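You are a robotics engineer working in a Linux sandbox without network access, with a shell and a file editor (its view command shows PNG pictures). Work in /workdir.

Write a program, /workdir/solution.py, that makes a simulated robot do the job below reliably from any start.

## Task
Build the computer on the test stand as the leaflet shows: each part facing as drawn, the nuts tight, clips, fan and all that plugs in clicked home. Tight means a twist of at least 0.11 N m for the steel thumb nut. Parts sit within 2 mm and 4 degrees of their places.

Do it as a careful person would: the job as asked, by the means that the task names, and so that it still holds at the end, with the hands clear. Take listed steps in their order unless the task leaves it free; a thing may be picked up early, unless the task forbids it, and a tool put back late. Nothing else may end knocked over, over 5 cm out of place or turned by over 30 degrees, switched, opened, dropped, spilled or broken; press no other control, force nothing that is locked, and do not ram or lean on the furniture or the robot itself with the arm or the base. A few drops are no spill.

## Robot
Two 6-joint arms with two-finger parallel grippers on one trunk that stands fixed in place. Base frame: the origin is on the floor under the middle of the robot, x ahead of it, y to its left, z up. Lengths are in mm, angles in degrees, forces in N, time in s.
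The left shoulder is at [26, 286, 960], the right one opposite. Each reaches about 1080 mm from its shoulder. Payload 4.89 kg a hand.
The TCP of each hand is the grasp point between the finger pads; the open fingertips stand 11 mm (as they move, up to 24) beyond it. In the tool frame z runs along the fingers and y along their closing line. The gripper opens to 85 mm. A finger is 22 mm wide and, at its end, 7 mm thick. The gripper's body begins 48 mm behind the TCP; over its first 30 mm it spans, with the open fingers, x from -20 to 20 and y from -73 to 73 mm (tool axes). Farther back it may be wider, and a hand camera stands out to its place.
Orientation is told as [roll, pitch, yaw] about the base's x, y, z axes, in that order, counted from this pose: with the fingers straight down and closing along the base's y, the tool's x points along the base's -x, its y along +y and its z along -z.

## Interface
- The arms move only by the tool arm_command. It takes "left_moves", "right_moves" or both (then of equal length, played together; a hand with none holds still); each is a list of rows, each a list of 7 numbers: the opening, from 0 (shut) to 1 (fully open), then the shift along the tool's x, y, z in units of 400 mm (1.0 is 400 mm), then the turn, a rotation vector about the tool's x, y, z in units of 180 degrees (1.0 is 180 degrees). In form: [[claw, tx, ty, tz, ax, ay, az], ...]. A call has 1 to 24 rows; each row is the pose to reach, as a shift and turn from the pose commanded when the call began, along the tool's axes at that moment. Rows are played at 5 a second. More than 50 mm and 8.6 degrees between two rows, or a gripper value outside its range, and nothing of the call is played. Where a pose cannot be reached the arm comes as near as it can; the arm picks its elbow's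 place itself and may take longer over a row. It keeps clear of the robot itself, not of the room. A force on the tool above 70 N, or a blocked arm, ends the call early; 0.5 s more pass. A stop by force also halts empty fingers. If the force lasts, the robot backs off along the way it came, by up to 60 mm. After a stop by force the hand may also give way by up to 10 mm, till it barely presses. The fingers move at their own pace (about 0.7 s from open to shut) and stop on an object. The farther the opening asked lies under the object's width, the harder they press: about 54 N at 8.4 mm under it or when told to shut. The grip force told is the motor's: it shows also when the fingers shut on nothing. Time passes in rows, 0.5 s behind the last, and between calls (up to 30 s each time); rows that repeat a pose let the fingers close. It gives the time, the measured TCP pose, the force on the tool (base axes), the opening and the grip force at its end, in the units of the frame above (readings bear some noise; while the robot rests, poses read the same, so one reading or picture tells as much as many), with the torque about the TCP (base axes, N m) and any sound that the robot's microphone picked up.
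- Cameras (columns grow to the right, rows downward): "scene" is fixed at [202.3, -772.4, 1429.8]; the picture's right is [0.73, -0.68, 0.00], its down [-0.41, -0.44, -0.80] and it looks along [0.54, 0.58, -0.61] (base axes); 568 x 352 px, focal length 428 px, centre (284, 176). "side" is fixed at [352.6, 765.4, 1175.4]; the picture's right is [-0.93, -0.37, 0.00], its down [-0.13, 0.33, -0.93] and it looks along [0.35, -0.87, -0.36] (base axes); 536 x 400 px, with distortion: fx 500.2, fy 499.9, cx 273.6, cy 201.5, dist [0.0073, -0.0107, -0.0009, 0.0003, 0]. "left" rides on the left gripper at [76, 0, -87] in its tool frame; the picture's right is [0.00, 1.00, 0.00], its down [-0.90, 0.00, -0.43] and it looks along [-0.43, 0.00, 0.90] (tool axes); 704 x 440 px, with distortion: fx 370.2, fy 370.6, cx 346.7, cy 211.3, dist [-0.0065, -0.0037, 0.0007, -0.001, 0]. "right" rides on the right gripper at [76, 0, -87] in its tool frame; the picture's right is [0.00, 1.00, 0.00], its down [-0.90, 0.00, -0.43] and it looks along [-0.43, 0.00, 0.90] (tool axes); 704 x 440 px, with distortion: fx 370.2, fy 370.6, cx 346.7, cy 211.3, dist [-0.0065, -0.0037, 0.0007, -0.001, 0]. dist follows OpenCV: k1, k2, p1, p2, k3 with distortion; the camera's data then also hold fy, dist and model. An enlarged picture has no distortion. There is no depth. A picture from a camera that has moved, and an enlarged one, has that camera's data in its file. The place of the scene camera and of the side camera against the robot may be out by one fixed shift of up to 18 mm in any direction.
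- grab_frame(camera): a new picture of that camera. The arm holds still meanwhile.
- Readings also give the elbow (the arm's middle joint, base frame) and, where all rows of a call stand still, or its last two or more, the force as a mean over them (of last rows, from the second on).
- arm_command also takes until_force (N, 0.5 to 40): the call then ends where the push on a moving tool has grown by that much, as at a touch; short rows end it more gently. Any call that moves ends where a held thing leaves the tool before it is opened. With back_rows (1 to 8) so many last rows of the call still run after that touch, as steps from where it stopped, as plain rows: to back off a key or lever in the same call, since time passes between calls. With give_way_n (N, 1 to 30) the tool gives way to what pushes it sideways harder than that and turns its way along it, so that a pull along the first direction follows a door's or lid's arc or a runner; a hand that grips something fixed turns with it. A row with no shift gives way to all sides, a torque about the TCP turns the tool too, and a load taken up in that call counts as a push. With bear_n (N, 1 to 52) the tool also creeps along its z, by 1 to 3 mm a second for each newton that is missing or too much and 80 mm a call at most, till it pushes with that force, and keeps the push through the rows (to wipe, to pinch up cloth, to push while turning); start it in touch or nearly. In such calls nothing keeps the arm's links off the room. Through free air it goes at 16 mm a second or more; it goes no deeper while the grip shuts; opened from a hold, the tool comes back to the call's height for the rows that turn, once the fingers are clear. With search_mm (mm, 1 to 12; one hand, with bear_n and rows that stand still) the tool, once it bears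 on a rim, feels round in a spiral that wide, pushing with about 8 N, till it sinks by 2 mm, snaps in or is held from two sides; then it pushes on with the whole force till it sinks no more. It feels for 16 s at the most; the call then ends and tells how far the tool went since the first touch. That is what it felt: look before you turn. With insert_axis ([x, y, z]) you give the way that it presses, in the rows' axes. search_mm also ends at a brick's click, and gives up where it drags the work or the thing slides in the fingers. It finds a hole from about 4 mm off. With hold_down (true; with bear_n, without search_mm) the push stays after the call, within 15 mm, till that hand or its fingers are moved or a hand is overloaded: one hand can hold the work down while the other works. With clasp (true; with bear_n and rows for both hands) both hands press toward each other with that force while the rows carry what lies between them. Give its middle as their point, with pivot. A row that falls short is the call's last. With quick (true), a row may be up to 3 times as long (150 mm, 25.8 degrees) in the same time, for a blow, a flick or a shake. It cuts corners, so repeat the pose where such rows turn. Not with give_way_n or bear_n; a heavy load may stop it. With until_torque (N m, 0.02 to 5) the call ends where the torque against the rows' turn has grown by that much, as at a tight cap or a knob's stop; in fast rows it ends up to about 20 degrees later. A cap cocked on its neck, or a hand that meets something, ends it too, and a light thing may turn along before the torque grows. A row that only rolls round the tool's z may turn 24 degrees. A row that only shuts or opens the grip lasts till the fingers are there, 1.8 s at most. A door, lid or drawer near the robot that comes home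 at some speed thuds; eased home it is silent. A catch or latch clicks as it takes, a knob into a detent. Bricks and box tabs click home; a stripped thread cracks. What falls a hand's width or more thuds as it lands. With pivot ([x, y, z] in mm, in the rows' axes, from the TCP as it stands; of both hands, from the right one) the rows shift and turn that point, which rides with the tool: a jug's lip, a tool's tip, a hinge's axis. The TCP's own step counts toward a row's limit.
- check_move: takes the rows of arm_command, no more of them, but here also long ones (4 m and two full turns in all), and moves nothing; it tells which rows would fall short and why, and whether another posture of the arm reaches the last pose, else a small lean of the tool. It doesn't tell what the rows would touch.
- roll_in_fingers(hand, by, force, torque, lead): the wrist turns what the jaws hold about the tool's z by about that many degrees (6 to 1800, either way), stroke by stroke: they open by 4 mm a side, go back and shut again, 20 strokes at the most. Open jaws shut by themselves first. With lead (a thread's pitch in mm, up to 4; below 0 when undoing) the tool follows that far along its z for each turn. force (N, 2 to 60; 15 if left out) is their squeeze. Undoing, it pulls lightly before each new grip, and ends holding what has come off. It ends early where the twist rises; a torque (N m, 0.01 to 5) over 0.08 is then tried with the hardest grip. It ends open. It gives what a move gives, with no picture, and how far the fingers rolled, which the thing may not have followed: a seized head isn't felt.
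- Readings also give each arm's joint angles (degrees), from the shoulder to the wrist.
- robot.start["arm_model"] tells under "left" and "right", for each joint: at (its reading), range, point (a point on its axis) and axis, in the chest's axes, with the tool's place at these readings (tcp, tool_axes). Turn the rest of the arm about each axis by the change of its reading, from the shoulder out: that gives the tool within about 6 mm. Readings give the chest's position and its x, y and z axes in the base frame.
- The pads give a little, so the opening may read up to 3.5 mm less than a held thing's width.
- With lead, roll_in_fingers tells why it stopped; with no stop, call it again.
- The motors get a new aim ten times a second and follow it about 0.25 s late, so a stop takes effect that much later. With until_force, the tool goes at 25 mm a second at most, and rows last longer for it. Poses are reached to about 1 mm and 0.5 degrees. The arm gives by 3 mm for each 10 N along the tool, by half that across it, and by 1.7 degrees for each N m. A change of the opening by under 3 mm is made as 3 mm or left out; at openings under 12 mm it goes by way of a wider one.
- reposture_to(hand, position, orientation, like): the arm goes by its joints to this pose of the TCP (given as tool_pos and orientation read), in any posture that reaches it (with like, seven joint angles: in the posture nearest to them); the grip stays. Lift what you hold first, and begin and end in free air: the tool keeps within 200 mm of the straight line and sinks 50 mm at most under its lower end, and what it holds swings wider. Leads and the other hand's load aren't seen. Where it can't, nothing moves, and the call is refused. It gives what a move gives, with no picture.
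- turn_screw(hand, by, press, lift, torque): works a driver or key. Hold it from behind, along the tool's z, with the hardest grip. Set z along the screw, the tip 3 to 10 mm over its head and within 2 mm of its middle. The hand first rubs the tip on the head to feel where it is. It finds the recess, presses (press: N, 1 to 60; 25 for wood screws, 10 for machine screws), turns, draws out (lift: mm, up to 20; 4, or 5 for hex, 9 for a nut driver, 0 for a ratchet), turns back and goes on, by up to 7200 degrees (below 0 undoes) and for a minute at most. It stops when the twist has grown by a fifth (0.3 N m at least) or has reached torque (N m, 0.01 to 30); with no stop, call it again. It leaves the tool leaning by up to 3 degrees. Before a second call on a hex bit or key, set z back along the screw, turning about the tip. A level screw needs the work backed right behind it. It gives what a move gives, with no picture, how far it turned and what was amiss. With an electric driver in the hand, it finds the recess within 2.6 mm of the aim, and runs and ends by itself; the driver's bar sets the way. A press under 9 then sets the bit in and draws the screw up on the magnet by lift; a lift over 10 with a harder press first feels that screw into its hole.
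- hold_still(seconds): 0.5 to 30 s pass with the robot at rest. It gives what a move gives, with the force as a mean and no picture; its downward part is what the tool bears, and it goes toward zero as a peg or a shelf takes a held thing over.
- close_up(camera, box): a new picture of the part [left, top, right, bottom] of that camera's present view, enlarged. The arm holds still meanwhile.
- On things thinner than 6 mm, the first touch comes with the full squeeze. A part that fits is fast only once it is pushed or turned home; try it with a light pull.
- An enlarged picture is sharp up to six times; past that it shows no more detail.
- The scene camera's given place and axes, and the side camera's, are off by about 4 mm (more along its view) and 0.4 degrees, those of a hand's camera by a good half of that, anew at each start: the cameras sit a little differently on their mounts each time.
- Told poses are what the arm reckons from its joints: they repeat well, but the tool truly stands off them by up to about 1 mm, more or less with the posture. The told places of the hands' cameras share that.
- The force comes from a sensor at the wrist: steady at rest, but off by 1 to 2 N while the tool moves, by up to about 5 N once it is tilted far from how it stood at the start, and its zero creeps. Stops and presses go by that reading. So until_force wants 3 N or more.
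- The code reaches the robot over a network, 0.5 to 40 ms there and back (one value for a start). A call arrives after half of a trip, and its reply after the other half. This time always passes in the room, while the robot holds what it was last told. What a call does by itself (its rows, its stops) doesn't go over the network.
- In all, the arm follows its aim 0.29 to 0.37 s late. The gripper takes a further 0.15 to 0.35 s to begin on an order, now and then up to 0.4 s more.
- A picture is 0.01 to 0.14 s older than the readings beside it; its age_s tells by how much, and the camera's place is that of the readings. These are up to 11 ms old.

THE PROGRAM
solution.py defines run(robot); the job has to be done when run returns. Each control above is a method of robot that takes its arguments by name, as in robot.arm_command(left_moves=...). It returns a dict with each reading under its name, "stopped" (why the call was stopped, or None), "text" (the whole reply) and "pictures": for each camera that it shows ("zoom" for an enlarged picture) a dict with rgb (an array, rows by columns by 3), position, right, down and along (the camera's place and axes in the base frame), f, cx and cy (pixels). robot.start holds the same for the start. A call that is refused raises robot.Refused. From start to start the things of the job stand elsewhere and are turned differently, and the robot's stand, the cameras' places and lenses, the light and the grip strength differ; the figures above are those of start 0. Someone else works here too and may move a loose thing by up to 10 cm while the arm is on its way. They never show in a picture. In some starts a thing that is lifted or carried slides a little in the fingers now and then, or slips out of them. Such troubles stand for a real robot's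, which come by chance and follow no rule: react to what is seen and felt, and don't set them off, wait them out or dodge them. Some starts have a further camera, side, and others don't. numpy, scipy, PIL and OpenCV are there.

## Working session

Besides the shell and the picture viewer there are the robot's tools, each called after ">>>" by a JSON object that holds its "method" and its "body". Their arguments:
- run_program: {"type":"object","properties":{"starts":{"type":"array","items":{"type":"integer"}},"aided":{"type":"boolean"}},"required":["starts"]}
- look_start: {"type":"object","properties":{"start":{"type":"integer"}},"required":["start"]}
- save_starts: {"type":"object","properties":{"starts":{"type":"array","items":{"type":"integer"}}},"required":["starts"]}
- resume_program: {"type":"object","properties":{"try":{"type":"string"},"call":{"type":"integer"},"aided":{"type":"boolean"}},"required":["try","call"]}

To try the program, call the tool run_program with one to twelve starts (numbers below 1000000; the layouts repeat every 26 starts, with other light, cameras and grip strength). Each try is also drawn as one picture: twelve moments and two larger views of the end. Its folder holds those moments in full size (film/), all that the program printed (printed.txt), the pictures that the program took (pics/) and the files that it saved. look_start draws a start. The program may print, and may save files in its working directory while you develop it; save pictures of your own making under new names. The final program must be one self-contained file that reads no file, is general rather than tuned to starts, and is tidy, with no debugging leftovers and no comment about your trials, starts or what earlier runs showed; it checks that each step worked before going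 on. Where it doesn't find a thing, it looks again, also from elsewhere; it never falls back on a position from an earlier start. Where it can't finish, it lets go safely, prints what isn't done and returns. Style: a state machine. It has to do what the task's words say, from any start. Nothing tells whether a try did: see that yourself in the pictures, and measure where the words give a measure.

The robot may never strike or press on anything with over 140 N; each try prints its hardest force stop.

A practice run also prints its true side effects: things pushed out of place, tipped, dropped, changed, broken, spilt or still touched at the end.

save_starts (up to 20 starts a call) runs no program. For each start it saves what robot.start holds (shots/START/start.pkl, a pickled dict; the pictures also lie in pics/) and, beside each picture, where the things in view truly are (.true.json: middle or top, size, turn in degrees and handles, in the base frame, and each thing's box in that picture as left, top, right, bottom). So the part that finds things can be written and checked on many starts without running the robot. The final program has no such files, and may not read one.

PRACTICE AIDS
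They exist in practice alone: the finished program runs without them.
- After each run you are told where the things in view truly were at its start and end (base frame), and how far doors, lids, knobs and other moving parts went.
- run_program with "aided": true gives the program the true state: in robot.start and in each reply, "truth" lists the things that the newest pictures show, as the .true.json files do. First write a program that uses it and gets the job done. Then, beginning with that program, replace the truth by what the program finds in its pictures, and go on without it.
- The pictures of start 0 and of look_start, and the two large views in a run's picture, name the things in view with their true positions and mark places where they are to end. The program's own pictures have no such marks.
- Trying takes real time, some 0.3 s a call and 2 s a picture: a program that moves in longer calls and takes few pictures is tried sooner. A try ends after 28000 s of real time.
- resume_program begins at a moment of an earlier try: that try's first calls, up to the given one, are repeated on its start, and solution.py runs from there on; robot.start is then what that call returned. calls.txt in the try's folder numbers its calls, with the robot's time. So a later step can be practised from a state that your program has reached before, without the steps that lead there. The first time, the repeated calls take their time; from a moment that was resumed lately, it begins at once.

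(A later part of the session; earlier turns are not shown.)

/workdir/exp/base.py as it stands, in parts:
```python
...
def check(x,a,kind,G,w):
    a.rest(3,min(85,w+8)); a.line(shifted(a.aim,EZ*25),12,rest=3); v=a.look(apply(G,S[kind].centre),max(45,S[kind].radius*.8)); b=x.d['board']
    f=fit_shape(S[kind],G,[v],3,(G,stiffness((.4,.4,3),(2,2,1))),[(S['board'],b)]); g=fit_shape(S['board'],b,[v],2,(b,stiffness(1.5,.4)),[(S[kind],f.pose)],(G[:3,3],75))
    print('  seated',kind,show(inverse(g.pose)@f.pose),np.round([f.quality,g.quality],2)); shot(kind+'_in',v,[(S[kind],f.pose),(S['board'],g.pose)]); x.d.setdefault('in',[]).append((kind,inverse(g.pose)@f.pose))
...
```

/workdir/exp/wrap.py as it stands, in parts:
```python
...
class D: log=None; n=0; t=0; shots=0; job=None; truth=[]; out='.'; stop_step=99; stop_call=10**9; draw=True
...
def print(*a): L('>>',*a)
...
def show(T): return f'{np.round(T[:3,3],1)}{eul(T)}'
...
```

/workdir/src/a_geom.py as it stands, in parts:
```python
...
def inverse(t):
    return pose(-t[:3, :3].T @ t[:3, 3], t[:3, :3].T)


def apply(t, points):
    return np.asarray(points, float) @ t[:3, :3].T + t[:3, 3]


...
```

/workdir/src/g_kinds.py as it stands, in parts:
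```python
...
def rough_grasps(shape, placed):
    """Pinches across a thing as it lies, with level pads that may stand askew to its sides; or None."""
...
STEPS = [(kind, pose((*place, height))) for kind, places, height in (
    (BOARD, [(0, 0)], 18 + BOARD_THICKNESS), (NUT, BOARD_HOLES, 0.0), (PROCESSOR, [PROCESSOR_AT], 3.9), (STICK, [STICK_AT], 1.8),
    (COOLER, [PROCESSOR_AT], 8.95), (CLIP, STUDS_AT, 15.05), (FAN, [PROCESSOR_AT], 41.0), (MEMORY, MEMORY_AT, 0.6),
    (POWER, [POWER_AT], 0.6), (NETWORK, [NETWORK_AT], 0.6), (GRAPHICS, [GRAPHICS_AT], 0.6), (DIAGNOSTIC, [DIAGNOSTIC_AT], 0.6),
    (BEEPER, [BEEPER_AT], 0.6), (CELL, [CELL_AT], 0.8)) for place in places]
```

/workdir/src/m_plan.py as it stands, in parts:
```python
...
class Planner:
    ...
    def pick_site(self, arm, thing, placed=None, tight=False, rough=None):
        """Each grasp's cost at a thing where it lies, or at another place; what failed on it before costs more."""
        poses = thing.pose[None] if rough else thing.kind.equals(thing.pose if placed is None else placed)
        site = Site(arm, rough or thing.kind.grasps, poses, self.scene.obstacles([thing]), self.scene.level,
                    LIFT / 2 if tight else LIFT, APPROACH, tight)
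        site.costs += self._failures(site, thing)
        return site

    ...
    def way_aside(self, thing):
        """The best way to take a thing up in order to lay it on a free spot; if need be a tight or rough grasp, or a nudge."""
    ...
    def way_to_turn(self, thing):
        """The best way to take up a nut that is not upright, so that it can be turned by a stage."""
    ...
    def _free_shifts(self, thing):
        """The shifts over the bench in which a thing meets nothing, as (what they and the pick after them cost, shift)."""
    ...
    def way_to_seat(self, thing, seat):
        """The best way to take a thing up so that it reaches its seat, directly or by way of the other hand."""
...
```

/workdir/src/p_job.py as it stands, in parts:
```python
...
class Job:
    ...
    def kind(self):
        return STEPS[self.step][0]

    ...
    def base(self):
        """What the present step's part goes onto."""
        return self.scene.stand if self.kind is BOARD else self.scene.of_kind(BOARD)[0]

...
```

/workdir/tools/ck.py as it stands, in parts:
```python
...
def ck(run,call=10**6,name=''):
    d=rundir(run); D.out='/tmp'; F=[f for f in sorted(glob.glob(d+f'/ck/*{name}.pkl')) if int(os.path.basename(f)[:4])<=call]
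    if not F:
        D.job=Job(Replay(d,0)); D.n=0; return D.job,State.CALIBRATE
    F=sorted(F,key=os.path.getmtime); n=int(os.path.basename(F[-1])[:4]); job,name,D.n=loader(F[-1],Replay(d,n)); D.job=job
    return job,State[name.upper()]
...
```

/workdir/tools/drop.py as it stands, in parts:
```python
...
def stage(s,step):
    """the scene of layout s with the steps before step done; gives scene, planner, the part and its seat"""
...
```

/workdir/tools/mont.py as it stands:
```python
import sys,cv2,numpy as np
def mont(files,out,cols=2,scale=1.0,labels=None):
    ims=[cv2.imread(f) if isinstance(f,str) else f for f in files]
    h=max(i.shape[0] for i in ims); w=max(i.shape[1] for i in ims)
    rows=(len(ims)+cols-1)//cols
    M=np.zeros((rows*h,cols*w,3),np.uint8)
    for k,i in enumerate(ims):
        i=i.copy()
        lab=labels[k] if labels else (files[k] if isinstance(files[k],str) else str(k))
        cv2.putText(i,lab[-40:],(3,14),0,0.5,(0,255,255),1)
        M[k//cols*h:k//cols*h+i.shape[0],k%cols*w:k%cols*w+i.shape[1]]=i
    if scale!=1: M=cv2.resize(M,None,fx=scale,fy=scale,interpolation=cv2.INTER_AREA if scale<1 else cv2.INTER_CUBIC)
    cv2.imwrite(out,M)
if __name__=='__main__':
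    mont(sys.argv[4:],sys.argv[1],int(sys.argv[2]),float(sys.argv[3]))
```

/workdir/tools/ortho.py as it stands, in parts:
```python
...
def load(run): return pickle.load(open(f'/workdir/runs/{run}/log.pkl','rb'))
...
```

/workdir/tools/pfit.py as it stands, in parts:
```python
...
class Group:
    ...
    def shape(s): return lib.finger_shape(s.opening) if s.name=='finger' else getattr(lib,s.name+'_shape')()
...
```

View /workdir/v/a.png

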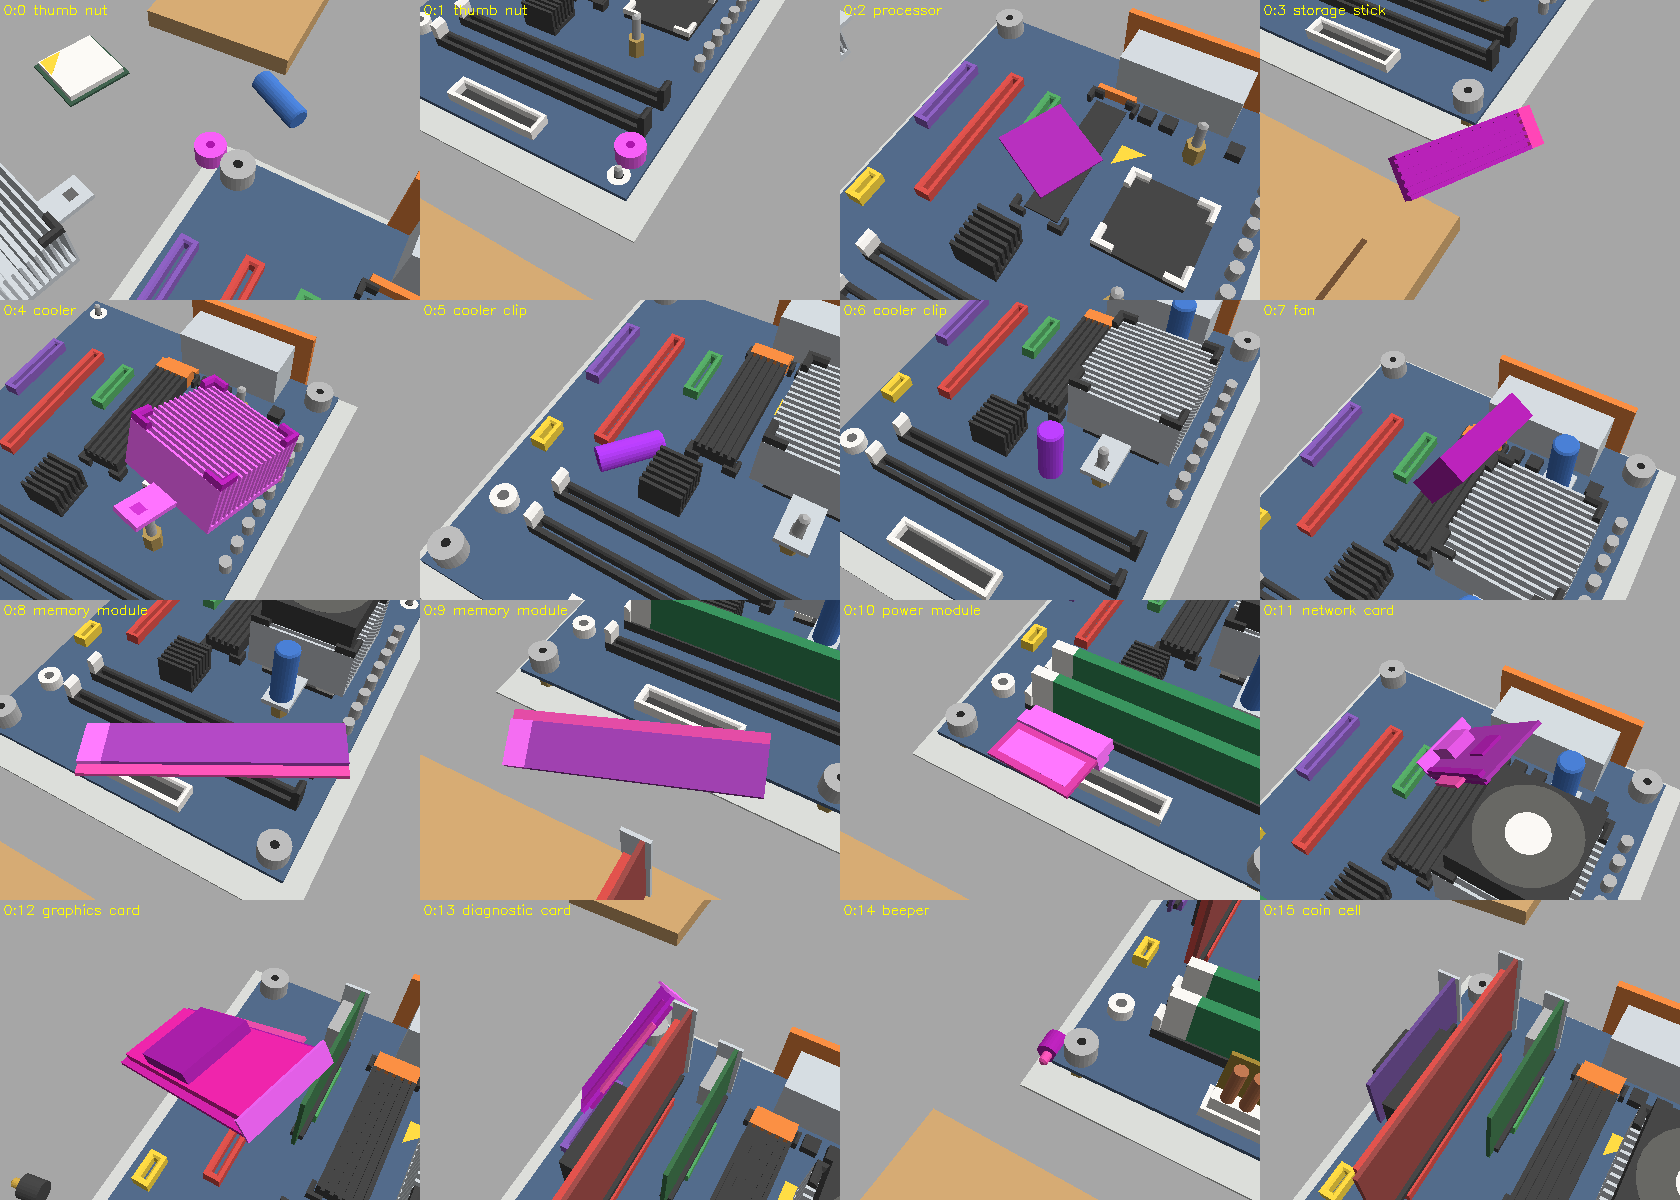

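```bash
cd /workdir/tools; export OMP_NUM_THREADS=1; cat > t_drop.py <<'E'
from drop import *
import collections
def first(pl,t,seat):
    return pl.way_to_turn(t) or pl.way_to_seat(t,seat) or pl.way_aside(t)
if __name__=='__main__':
    res=collections.defaultdict(list); only=sys.argv[2:] 
    for f in map(int,sys.argv[1].split(',')):
        for k,(s,step,T) in enumerate(pickle.load(open(f'/workdir/v/drops{f}.pkl','rb'))):
            if only and STEPS[step][0].name.split()[0] not in only: continue
            sc,pl,t,seat=stage(s,step); t.pose=T; w=first(pl,t,seat)
            res[t.kind.name].append(('N' if not w else 'n' if not w.grasp else 'e' if w.grasp.exact else 'r',f'{f}:{k}'))
    for n,v in res.items(): print(n,dict(collections.Counter(x for x,_ in v)),' '.join(k for x,k in v if x=='N'),flush=True)
E
(timeout 570 python t_drop.py 1 > /tmp/d1.txt 2>&1 &); time timeout 570 python t_drop.py 2; sleep 20; cat /tmp/d1.txt
```

```text
thumb nut {'e': 18, 'r': 1, 'N': 1} 2:112
processor {'e': 10} 
storage stick {'e': 10} 
cooler {'e': 10} 
cooler clip {'r': 2, 'e': 17, 'N': 1} 2:101
fan {'e': 10} 
memory module {'e': 19, 'r': 1} 
power module {'e': 9, 'r': 1} 
network card {'e': 10} 
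graphics card {'e': 10} 
diagnostic card {'e': 10} 
beeper {'e': 6, 'N': 3, 'r': 1} 2:30 2:126 2:158
coin cell {'e': 4, 'r': 2, 'N': 4} 2:63 2:79 2:143 2:159
thumb nut {'e': 18, 'N': 2} 1:112 1:128
processor {'e': 10} 
storage stick {'e': 10} 
cooler {'e': 10} 
cooler clip {'r': 2, 'e': 15, 'N': 3} 1:21 1:22 1:54
fan {'e': 10} 
memory module {'e': 19, 'N': 1} 1:137
power module {'e': 10} 
network card {'e': 10} 
graphics card {'e': 10} 
diagnostic card {'N': 2, 'e': 8} 1:13 1:125
beeper {'e': 6, 'r': 2, 'n': 1, 'N': 1} 1:142
coin cell {'N': 1, 'e': 6, 'r': 3} 1:15
real	2m42.001s
user	2m36.508s
sys	0m3.432s
```

```bash
cd /workdir/tools; export OMP_NUM_THREADS=1; python dropv.py 2:112 2:101 2:30 2:126 2:158 2:63 2:79 2:143 2:159 1:112 1:128 1:21 1:22 1:54 1:137 1:13 1:125 1:142 1:15; python - <<'E'
from ck import *
D.draw=False
job,st=ck('041_start57',898,'locate'); sc,pl,t=job.scene,job.crew.planner,job.thing
print(show(inverse(job.base.pose)@t.pose))
F=list(pl._free_shifts(t)); print([(round(c),np.round(inverse(sc.stand.pose)[:3,:3]@s)) for c,s in F])
print(apply(inverse(job.base.pose)@t.pose,t.kind.shape.corners))
for a in pl.arms:
    for tight in (0,1):
        site=pl.pick_site(a,t,None,tight); n=np.isfinite(site.costs.min(1)).sum()
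        site.check(np.arange(len(site.checked))); print(a.name,n,np.isfinite(site.costs.min(1)).sum())
r=rough_grasps(t.kind.shape,t.pose); print(r and len(r.tools))
E
```

```text
[66.1 11.6 11.2][-178.2   87.5 -177.5]
[(11, array([25., -0.,  0.])), (13, array([50., -0.,  0.])), (13, array([85., -0.,  0.])), (13, array([79., 33.,  0.]))]
[[ 67.1 -55.   14.5]
 [ 98.1 -54.6  13.1]
 [ 65.3  78.3  14.3]
 [ 96.3  78.8  13. ]
 [ 66.8 -55.1   8.1]
 [ 97.8 -54.6   6.8]
 [ 65.1  78.3   7.9]
 [ 96.   78.7   6.6]]
left 492 0
left 492 0
right 995 0
right 995 0
1646
```

View /workdir/v/a.png

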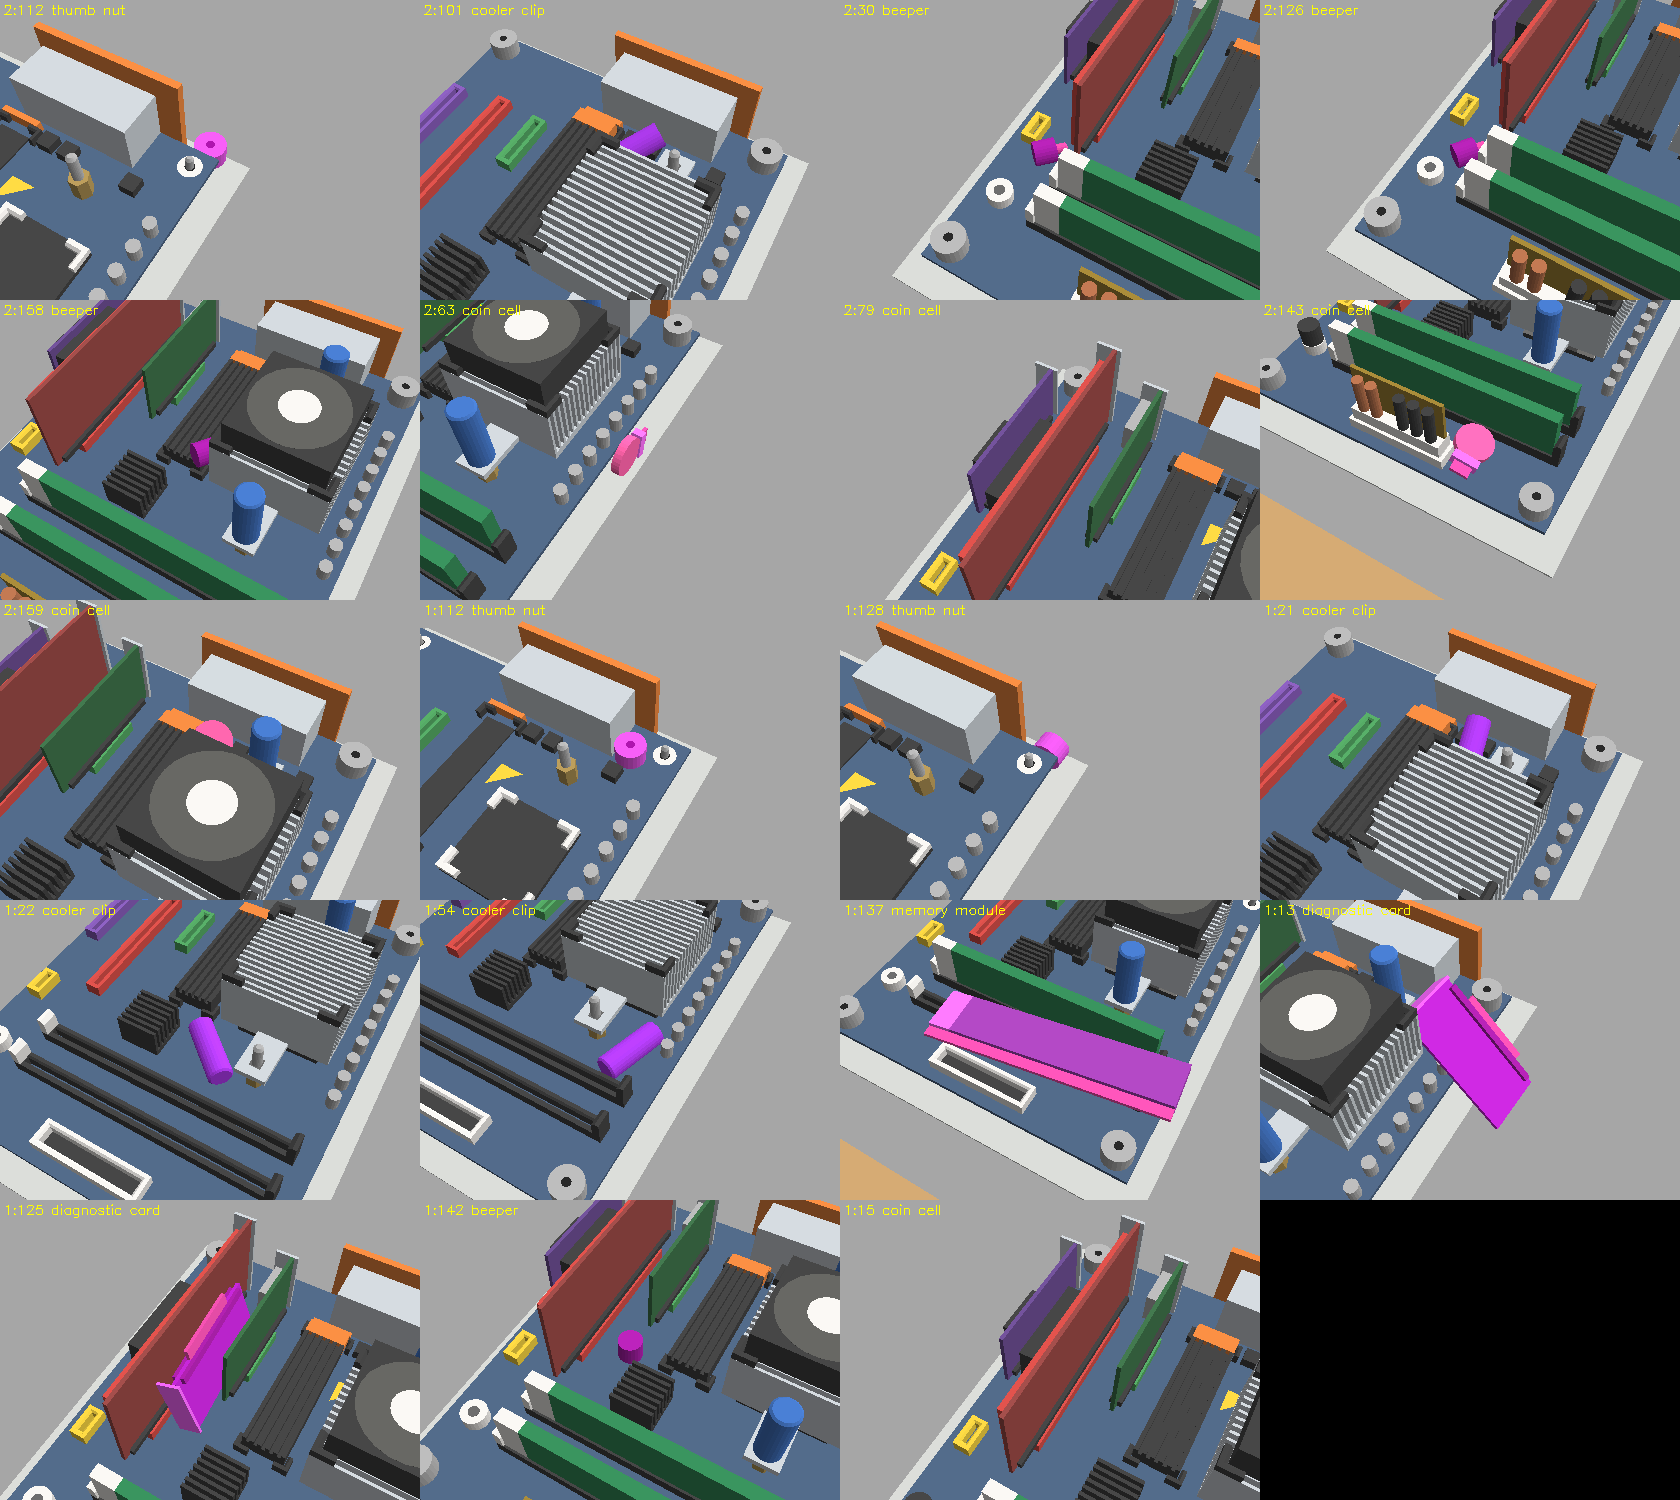

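```bash
cd /workdir; tools/lg 041_start42 835 1010 130 | grep -v "register\|CHOOSE\|LOCATE\|relocate\|pregrasp\|grips" | head -90
```

```text
[837] CHECK memory module step 12 t=2103 cpu=76 
[838]   seat error [0.2 8.3 0.5]
[842]   seat error [0.5 3.7 0.6]
[842] PRESS memory module step 12 t=2109 cpu=76 
[842]   way_to_press r3/t0 shift None 0.0s
[847]   feel {'until_force': 4.0} True [-0.1  0.1  9.9] F [ 0.3 -1.2  2.8]
[848]      at [-0.2  0.3  4.6] [0.1 0.1 0.3] F [-1.4 -2.6 17.4] 
[849]      at [-0.2  0.5  4.5] [0.  0.2 0.3] F [-3.7 -1.6 30.4] 
[850]      at [-0.2  0.4  4.5] [0.1 0.2 0.3] F [-3.9 -0.5 40.3] 
[851]      at [-0.2  0.4  4.4] [0.  0.1 0.3] F [-3.4 -1.6 48.9] 
[852]      at [ 0.1 -0.2  4.3] [-0.2  0.2  0.3] F [-4.  -0.9 57.5] 
[854] CHECK memory module step 12 t=2128 cpu=77 
[858]   seat error [0.5 3.6 0.8]
[858] PRESS memory module step 12 t=2134 cpu=77 
[858]   way_to_press r3/t0 shift None 0.0s
[864]   feel {'until_force': 4.0} True [-0.5  0.3  9.7] F [ 0.2 -0.7  2.4]
[865]      at [-0.3  0.3  4.4] [-0.2  0.2  0.1] F [ 0.6 -0.7 15.8] 
[866]      at [-0.3  0.2  4.3] [-0.2  0.1  0.1] F [-2.  -1.3 28.2] 
[867]      at [-0.1 -0.8  4.1] [-0.4  0.2  0.1] F [-3.8 -2.  40.5] 
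[868]      at [-0.3 -1.5  4. ] [-0.6  0.1  0.1] F [-3.3 -4.6 48.8] 
[869]      at [-0.3 -1.6  3.9] [-0.6  0.1  0.1] F [-5.1 -4.9 56.1] 
[871] CHECK memory module step 12 t=2154 cpu=77 
[875]   seat error [0.5 3.4 4. ]
[875] PRESS memory module step 12 t=2161 cpu=78 
[875]   way_to_press r3/t0 shift None 0.0s
[879]   feel {'until_force': 4.0} True [0.3 0.2 9.6] F [ 0.5 -1.   2.9]
[880]      at [0.3 0.3 4.3] [-0.2  0.   0.2] F [ 1.2 -0.5 17.3] 
[881]      at [ 0.3 -0.1  4.1] [-0.4 -0.   0.2] F [-2.1 -1.7 29.8] 
[882]      at [ 0.4 -0.7  3.9] [-0.8  0.1  0.2] F [-3.2 -4.  40.7] 
[883] STOP stopped in row 3 (right hand): the force on the tool passed its limit at 70 N (the readings are from after the stop); t
[883] TXT heard: snap
[883]      at [ 0.4 -0.9  0.7] [-0.8  0.3  0.3] F [-0.6  0.4  5.7] STOPPED
[885] CHECK memory module step 12 t=2176 cpu=78 
[889]   seat error [ 0.5 -0.2  7.8]
[889] >> check: the memory module is not in its seat
[893]   way_to_seat r11/t8/w6 in part [-0.   0.  50.7][180.  -0. -90.] 0.1s
[893] PICK memory module step 12 t=2191 cpu=79 
[897]   feel {'until_force': 6} False [-0.9  0.3 -0.1] F [ 0.6 -1.   2. ]
[899] TXT heard: pop
[899] INSERT memory module step 12 t=2204 cpu=79 r4/t0/w6 in part [-0.   0.  50.7][180.  -0. -90.]
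[906]   held 2 1.10 change in tool [-1.7 -0.7  0.1] [ 1.7 -1.3 -0.4]
[909]   feel {'until_force': 4.0} True [ 0.5 -0.3 15.4] F [ 0.2 -0.8  1.4]
[910]      at [ 0.5 -0.3 11.4] [ 0.1  0.1 -0.2] F [-0.2  0.9  8.4] 
[911]      at [ 0.4 -0.4  9.9] [-0.   0.3 -0.2] F [ 2.2  0.  11.7] 
[912]      at [ 0.5 -0.4  6. ] [-0.  -0.1 -0.2] F [ 3.1 -0.6  8.4] 
[913]      at [ 0.4 -0.8  5.1] [-0.   0.1 -0.2] F [ 2.6 -0.4 12.4] 
[915]      seek [ 0.5 -1.4  5.4] [ 0.5  0.2 -0.2] F [3.  5.6 7. ] 
[917]      seek [ 0.4 -0.1  5. ] [-0.9  0.3 -0.3] F [-0.3 -8.1  6.7] 
[919]      seek [ 0.5 -0.6  5. ] [-0.2  0.3 -0.2] F [-1.3 -0.9  2.3] STOPPED
[921]      seek [ 0.4 -0.5  5. ] [-0.2  0.2 -0.2] F [ 1.6 -1.   2.3] STOPPED
[921]   seek True
[922]      at [ 0.4 -0.4  4.9] [-0.2  0.2 -0.2] F [ 0.6 -2.  10. ] 
[923]      at [ 0.4 -0.5  4.8] [-0.1  0.1 -0.2] F [ 0.1 -1.3 22. ] 
[924]      at [ 0.4 -0.4  4.2] [-0.2 -0.  -0.2] F [-1.4 -2.4 29.9] 
[925]      at [ 0.4 -0.5  4.1] [-0.1  0.1 -0.2] F [-0.1 -1.7 37.5] 
[926]      at [ 0.5 -0.2  3.5] [-0.1  0.2 -0.2] F [-2. -2. 43.] 
[927]      at [ 0.5 -0.1  3.4] [-0.3  0.2 -0.2] F [-3.8 -3.4 49.2] 
[928]      at [ 0.6 -0.1  3.4] [-0.3  0.2 -0.2] F [-4.5 -3.7 52.8] 
[929]      at [ 0.6 -0.2  3. ] [-0.2  0.2 -0.2] F [-3.5 -2.4 57.4] 
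[932] CHECK memory module step 12 t=2267 cpu=80 
[933]   seat error [0.4 8.4 1.5]
[937]   seat error [0.4 3.5 1.3]
[937] PRESS memory module step 12 t=2274 cpu=80 
[937]   way_to_press r3/t0 shift None 0.0s
[941]   feel {'until_force': 4.0} True [ 0.1 -0.   9.9] F [ 0.6 -1.1  2.2]
[942]      at [0.2 0.3 4.7] [-0.4  0.2 -0.1] F [-0.5 -1.9 17.5] 
[943]      at [0.2 0.1 4.6] [-0.2  0.3  0. ] F [-2.  -1.8 30. ] 
[944]      at [ 0.1 -0.7  4.3] [-0.3  0.2  0. ] F [-2.1 -3.5 40.1] 
[945]      at [ 0.2 -0.8  4.2] [-0.6  0.4  0. ] F [-4.6 -4.  49.3] 
[946]      at [ 0.2 -1.4  4.1] [-0.6  0.3  0. ] F [-4.4 -5.4 57.6] 
[948] CHECK memory module step 12 t=2291 cpu=81 
[952]   seat error [0.4 3.4 4.1]
[952] PRESS memory module step 12 t=2298 cpu=81 
[952]   way_to_press r3/t0 shift None 0.0s
[957]   feel {'until_force': 4.0} True [0.4 0.3 9.6] F [ 0.4 -1.3  2.3]
[958]      at [0.4 0.3 4.3] [ 0.2 -0.   0.1] F [-3.2 -2.2 17.6] 
[959]      at [0.3 0.1 4.1] [-0.3 -0.   0.1] F [-2.3 -2.2 29.9] 
[960]      at [ 0.2 -0.7  4. ] [-0.3  0.1  0.2] F [-5.7 -4.4 40.6] 
[961] TXT heard: snap
[961]      at [-0.1 -1.5  0.2] [-0.4 -0.2  0.3] F [-6.3 -4.6 42.6] 
[963] CHECK memory module step 12 t=2315 cpu=81 
[967]   seat error [ 0.5 -0.4  6.2]
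[967] >> check: the memory module is not in its seat
[971]   way_to_seat r11/t6/w6 in part [-0.   0.  50.7][180.  -0. -90.] 0.1s
[971] PICK memory module step 12 t=2330 cpu=82 
[975]   feel {'until_force': 6} False [ 0.3 -0.4 -0.3] F [ 0.3 -1.2  1.4]
[977] TXT heard: pop
[977] INSERT memory module step 12 t=2343 cpu=82 r4/t0/w6 in part [-0.   0.  50.7][180.  -0. -90.]
[984]   held 2 1.04 change in tool [-0.6 -0.4 -0.3] [ 1.1 -1.1 -0.4]
[986]   feel {'until_force': 4.0} True [ 0.6 -0.3 15.6] F [ 0.2 -1.4  1.1]
```

```bash
cd /workdir; tools/lg 041_start48 1056 1125 150 | grep -v "register\|CHOOSE\|LOCATE" | head -40; ls runs/041_start48/o | awk -F_ '($1>1050&&$1<1110)' | tr '\n' ' '; python tools/mont.py v/a.png 2 0.62 $(ls runs/041_start48/o/10[5-7]* | tail -4) $(ls runs/041_start42/o/{088,096}*seat*)
```

```text
[1057]   relocate diagnostic card True 0.42 [158.1  13.9   3.1][-84.9  -1.6 108.8] moved [ 29.1 -15.3  -6.9] err 
[1061]   relocate diagnostic card True 0.47 [157.8  13.8   3.2][ 84.6   1.8 -71.1] moved [ 1.3  1.3 -5.6] err 
[1061]   way_to_seat NONE 0.8s
[1061]   way_aside r22/t15/w72 in part [-0.8 15.8 20. ][  0. -80.  90.] 0.1s
[1061] PICK diagnostic card step 16 t=2486 cpu=113 
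[1063]   pregrasp [-0.7 -0.  -0.4] open 76.4
[1067]   feel {'until_force': 6} False [ 0.   0.3 -0.1] F [-1.2 -2.3 -1. ]
[1068]   grips True 71.5 71.9
[1069]   grips True 71.5 71.9
[1069]   way_over l10/t54/w2 in part [-12.    0.   50.6][180.   0.   0.] 0.2s
[1069] PASS_OVER diagnostic card step 16 t=2506 cpu=113 
[1074]   held 2 0.20 change in tool [-0.4  0.1 -1.6] [ 1.8 -3.6  1.6]
[1074] >> pass_over: the diagnostic card is not in the hand as it should be
[1077]   way_over l10/t54/w2 in part [-12.    0.   50.6][180.   0.   0.] 0.2s
[1077] PASS_OVER diagnostic card step 16 t=2524 cpu=114 
[1084]   held 2 0.18 change in tool [ 1.3  0.1 -4.9] [ 2.1 -5.   1.8]
[1084] >> pass_over: the diagnostic card is not in the hand as it should be
[1087]   way_over l10/t54/w2 in part [-12.    0.   50.6][180.   0.   0.] 0.3s
[1087] PASS_OVER diagnostic card step 16 t=2548 cpu=114 
[1094]   held 2 0.18 change in tool [ 1.3  0.2 -4.7] [ 2.1 -4.9  1.9]
[1094] >> pass_over: the diagnostic card is not in the hand as it should be
[1097]   way_over l10/t54/w2 in part [-12.    0.   50.6][180.   0.   0.] 0.2s
[1097] PASS_OVER diagnostic card step 16 t=2572 cpu=115 
[1104]   held 2 0.17 change in tool [ 1.3 -0.6 -4.8] [ 2.1 -4.7  1.9]
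[1104] >> pass_over: the diagnostic card is not in the hand as it should be
[1107] PUT_DOWN diagnostic card step 16 t=2595 cpu=116 r133/t14/w72 in part [-0.8 15.8 20. ][  0. -80.  90.]
[1111]   feel {'until_force': 4.0} True [ 0.3 -0.6 11.8] F [-0.6 -2.4 -1. ]
[1118]   relocate diagnostic card True 0.50 [   9.2 -165.9    2.5][-90.    0.7 150.5] moved [ 3.7 -1.5 -5.5] err 
[1118]   way_to_seat l24/t1/w40 in part [ -0.  -21.4  19.8][ 90.   0. 180.] 0.4s
[1118] PICK diagnostic card step 16 t=2620 cpu=119 
[1122]   pregrasp [-0.1 -1.6  0.2] open 53.5
[1124]   feel {'until_force': 6} False [-0.6  0.3 -0.1] F [-0.9  0.2  1.9]
[1125]   grips True 40.0 39.5
1051_92_seat_graphics_card.jpg 1057_93_loc_diagnostic_card.jpg 1061_94_loc_diagnostic_card.jpg 1063_95_pre_diagnostic_card.jpg 1074_96_held_diagnostic_card.jpg 1084_97_held_diagnostic_card.jpg 1094_98_held_diagnostic_card.jpg 1104_99_held_diagnostic_card.jpg 
```

View /workdir/v/a.png

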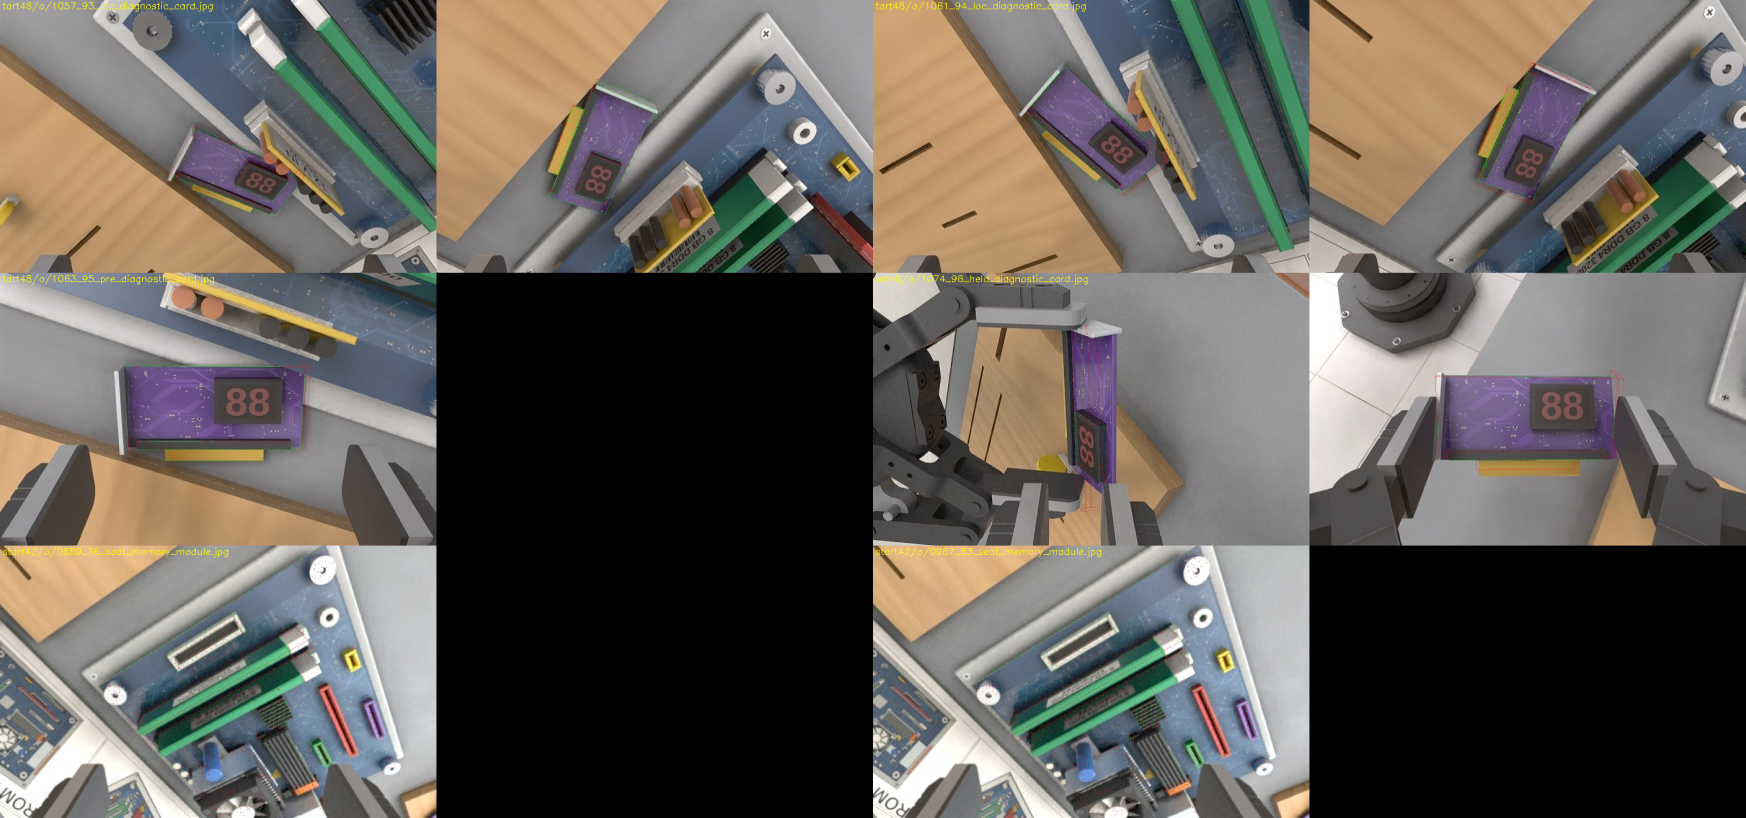

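```bash
cd /workdir; ls; wc -l src/*.py; nproc; free -g; df -h /workdir | tail -1
```

```text
cfg.py
exp
old
pics
runs
shots
solution.py
src
start0
tools
v
   136 src/a_geom.py
    76 src/b_kin.py
   140 src/c_solid.py
   234 src/d_models.py
   300 src/e_fit.py
    85 src/f_clear.py
   231 src/g_kinds.py
   219 src/h_detect.py
   299 src/i_scene.py
   184 src/j_arm.py
   105 src/k_travel.py
    31 src/l_calib.py
   390 src/m_plan.py
   162 src/n_crew.py
   340 src/o_hands.py
   267 src/p_job.py
  3199 total
2
               total        used        free      shared  buff/cache   available
Mem:               3           0           3           0           0           3
Swap:              0           0           0
/dev/vda        252G  4.9G   77G   7% /
```

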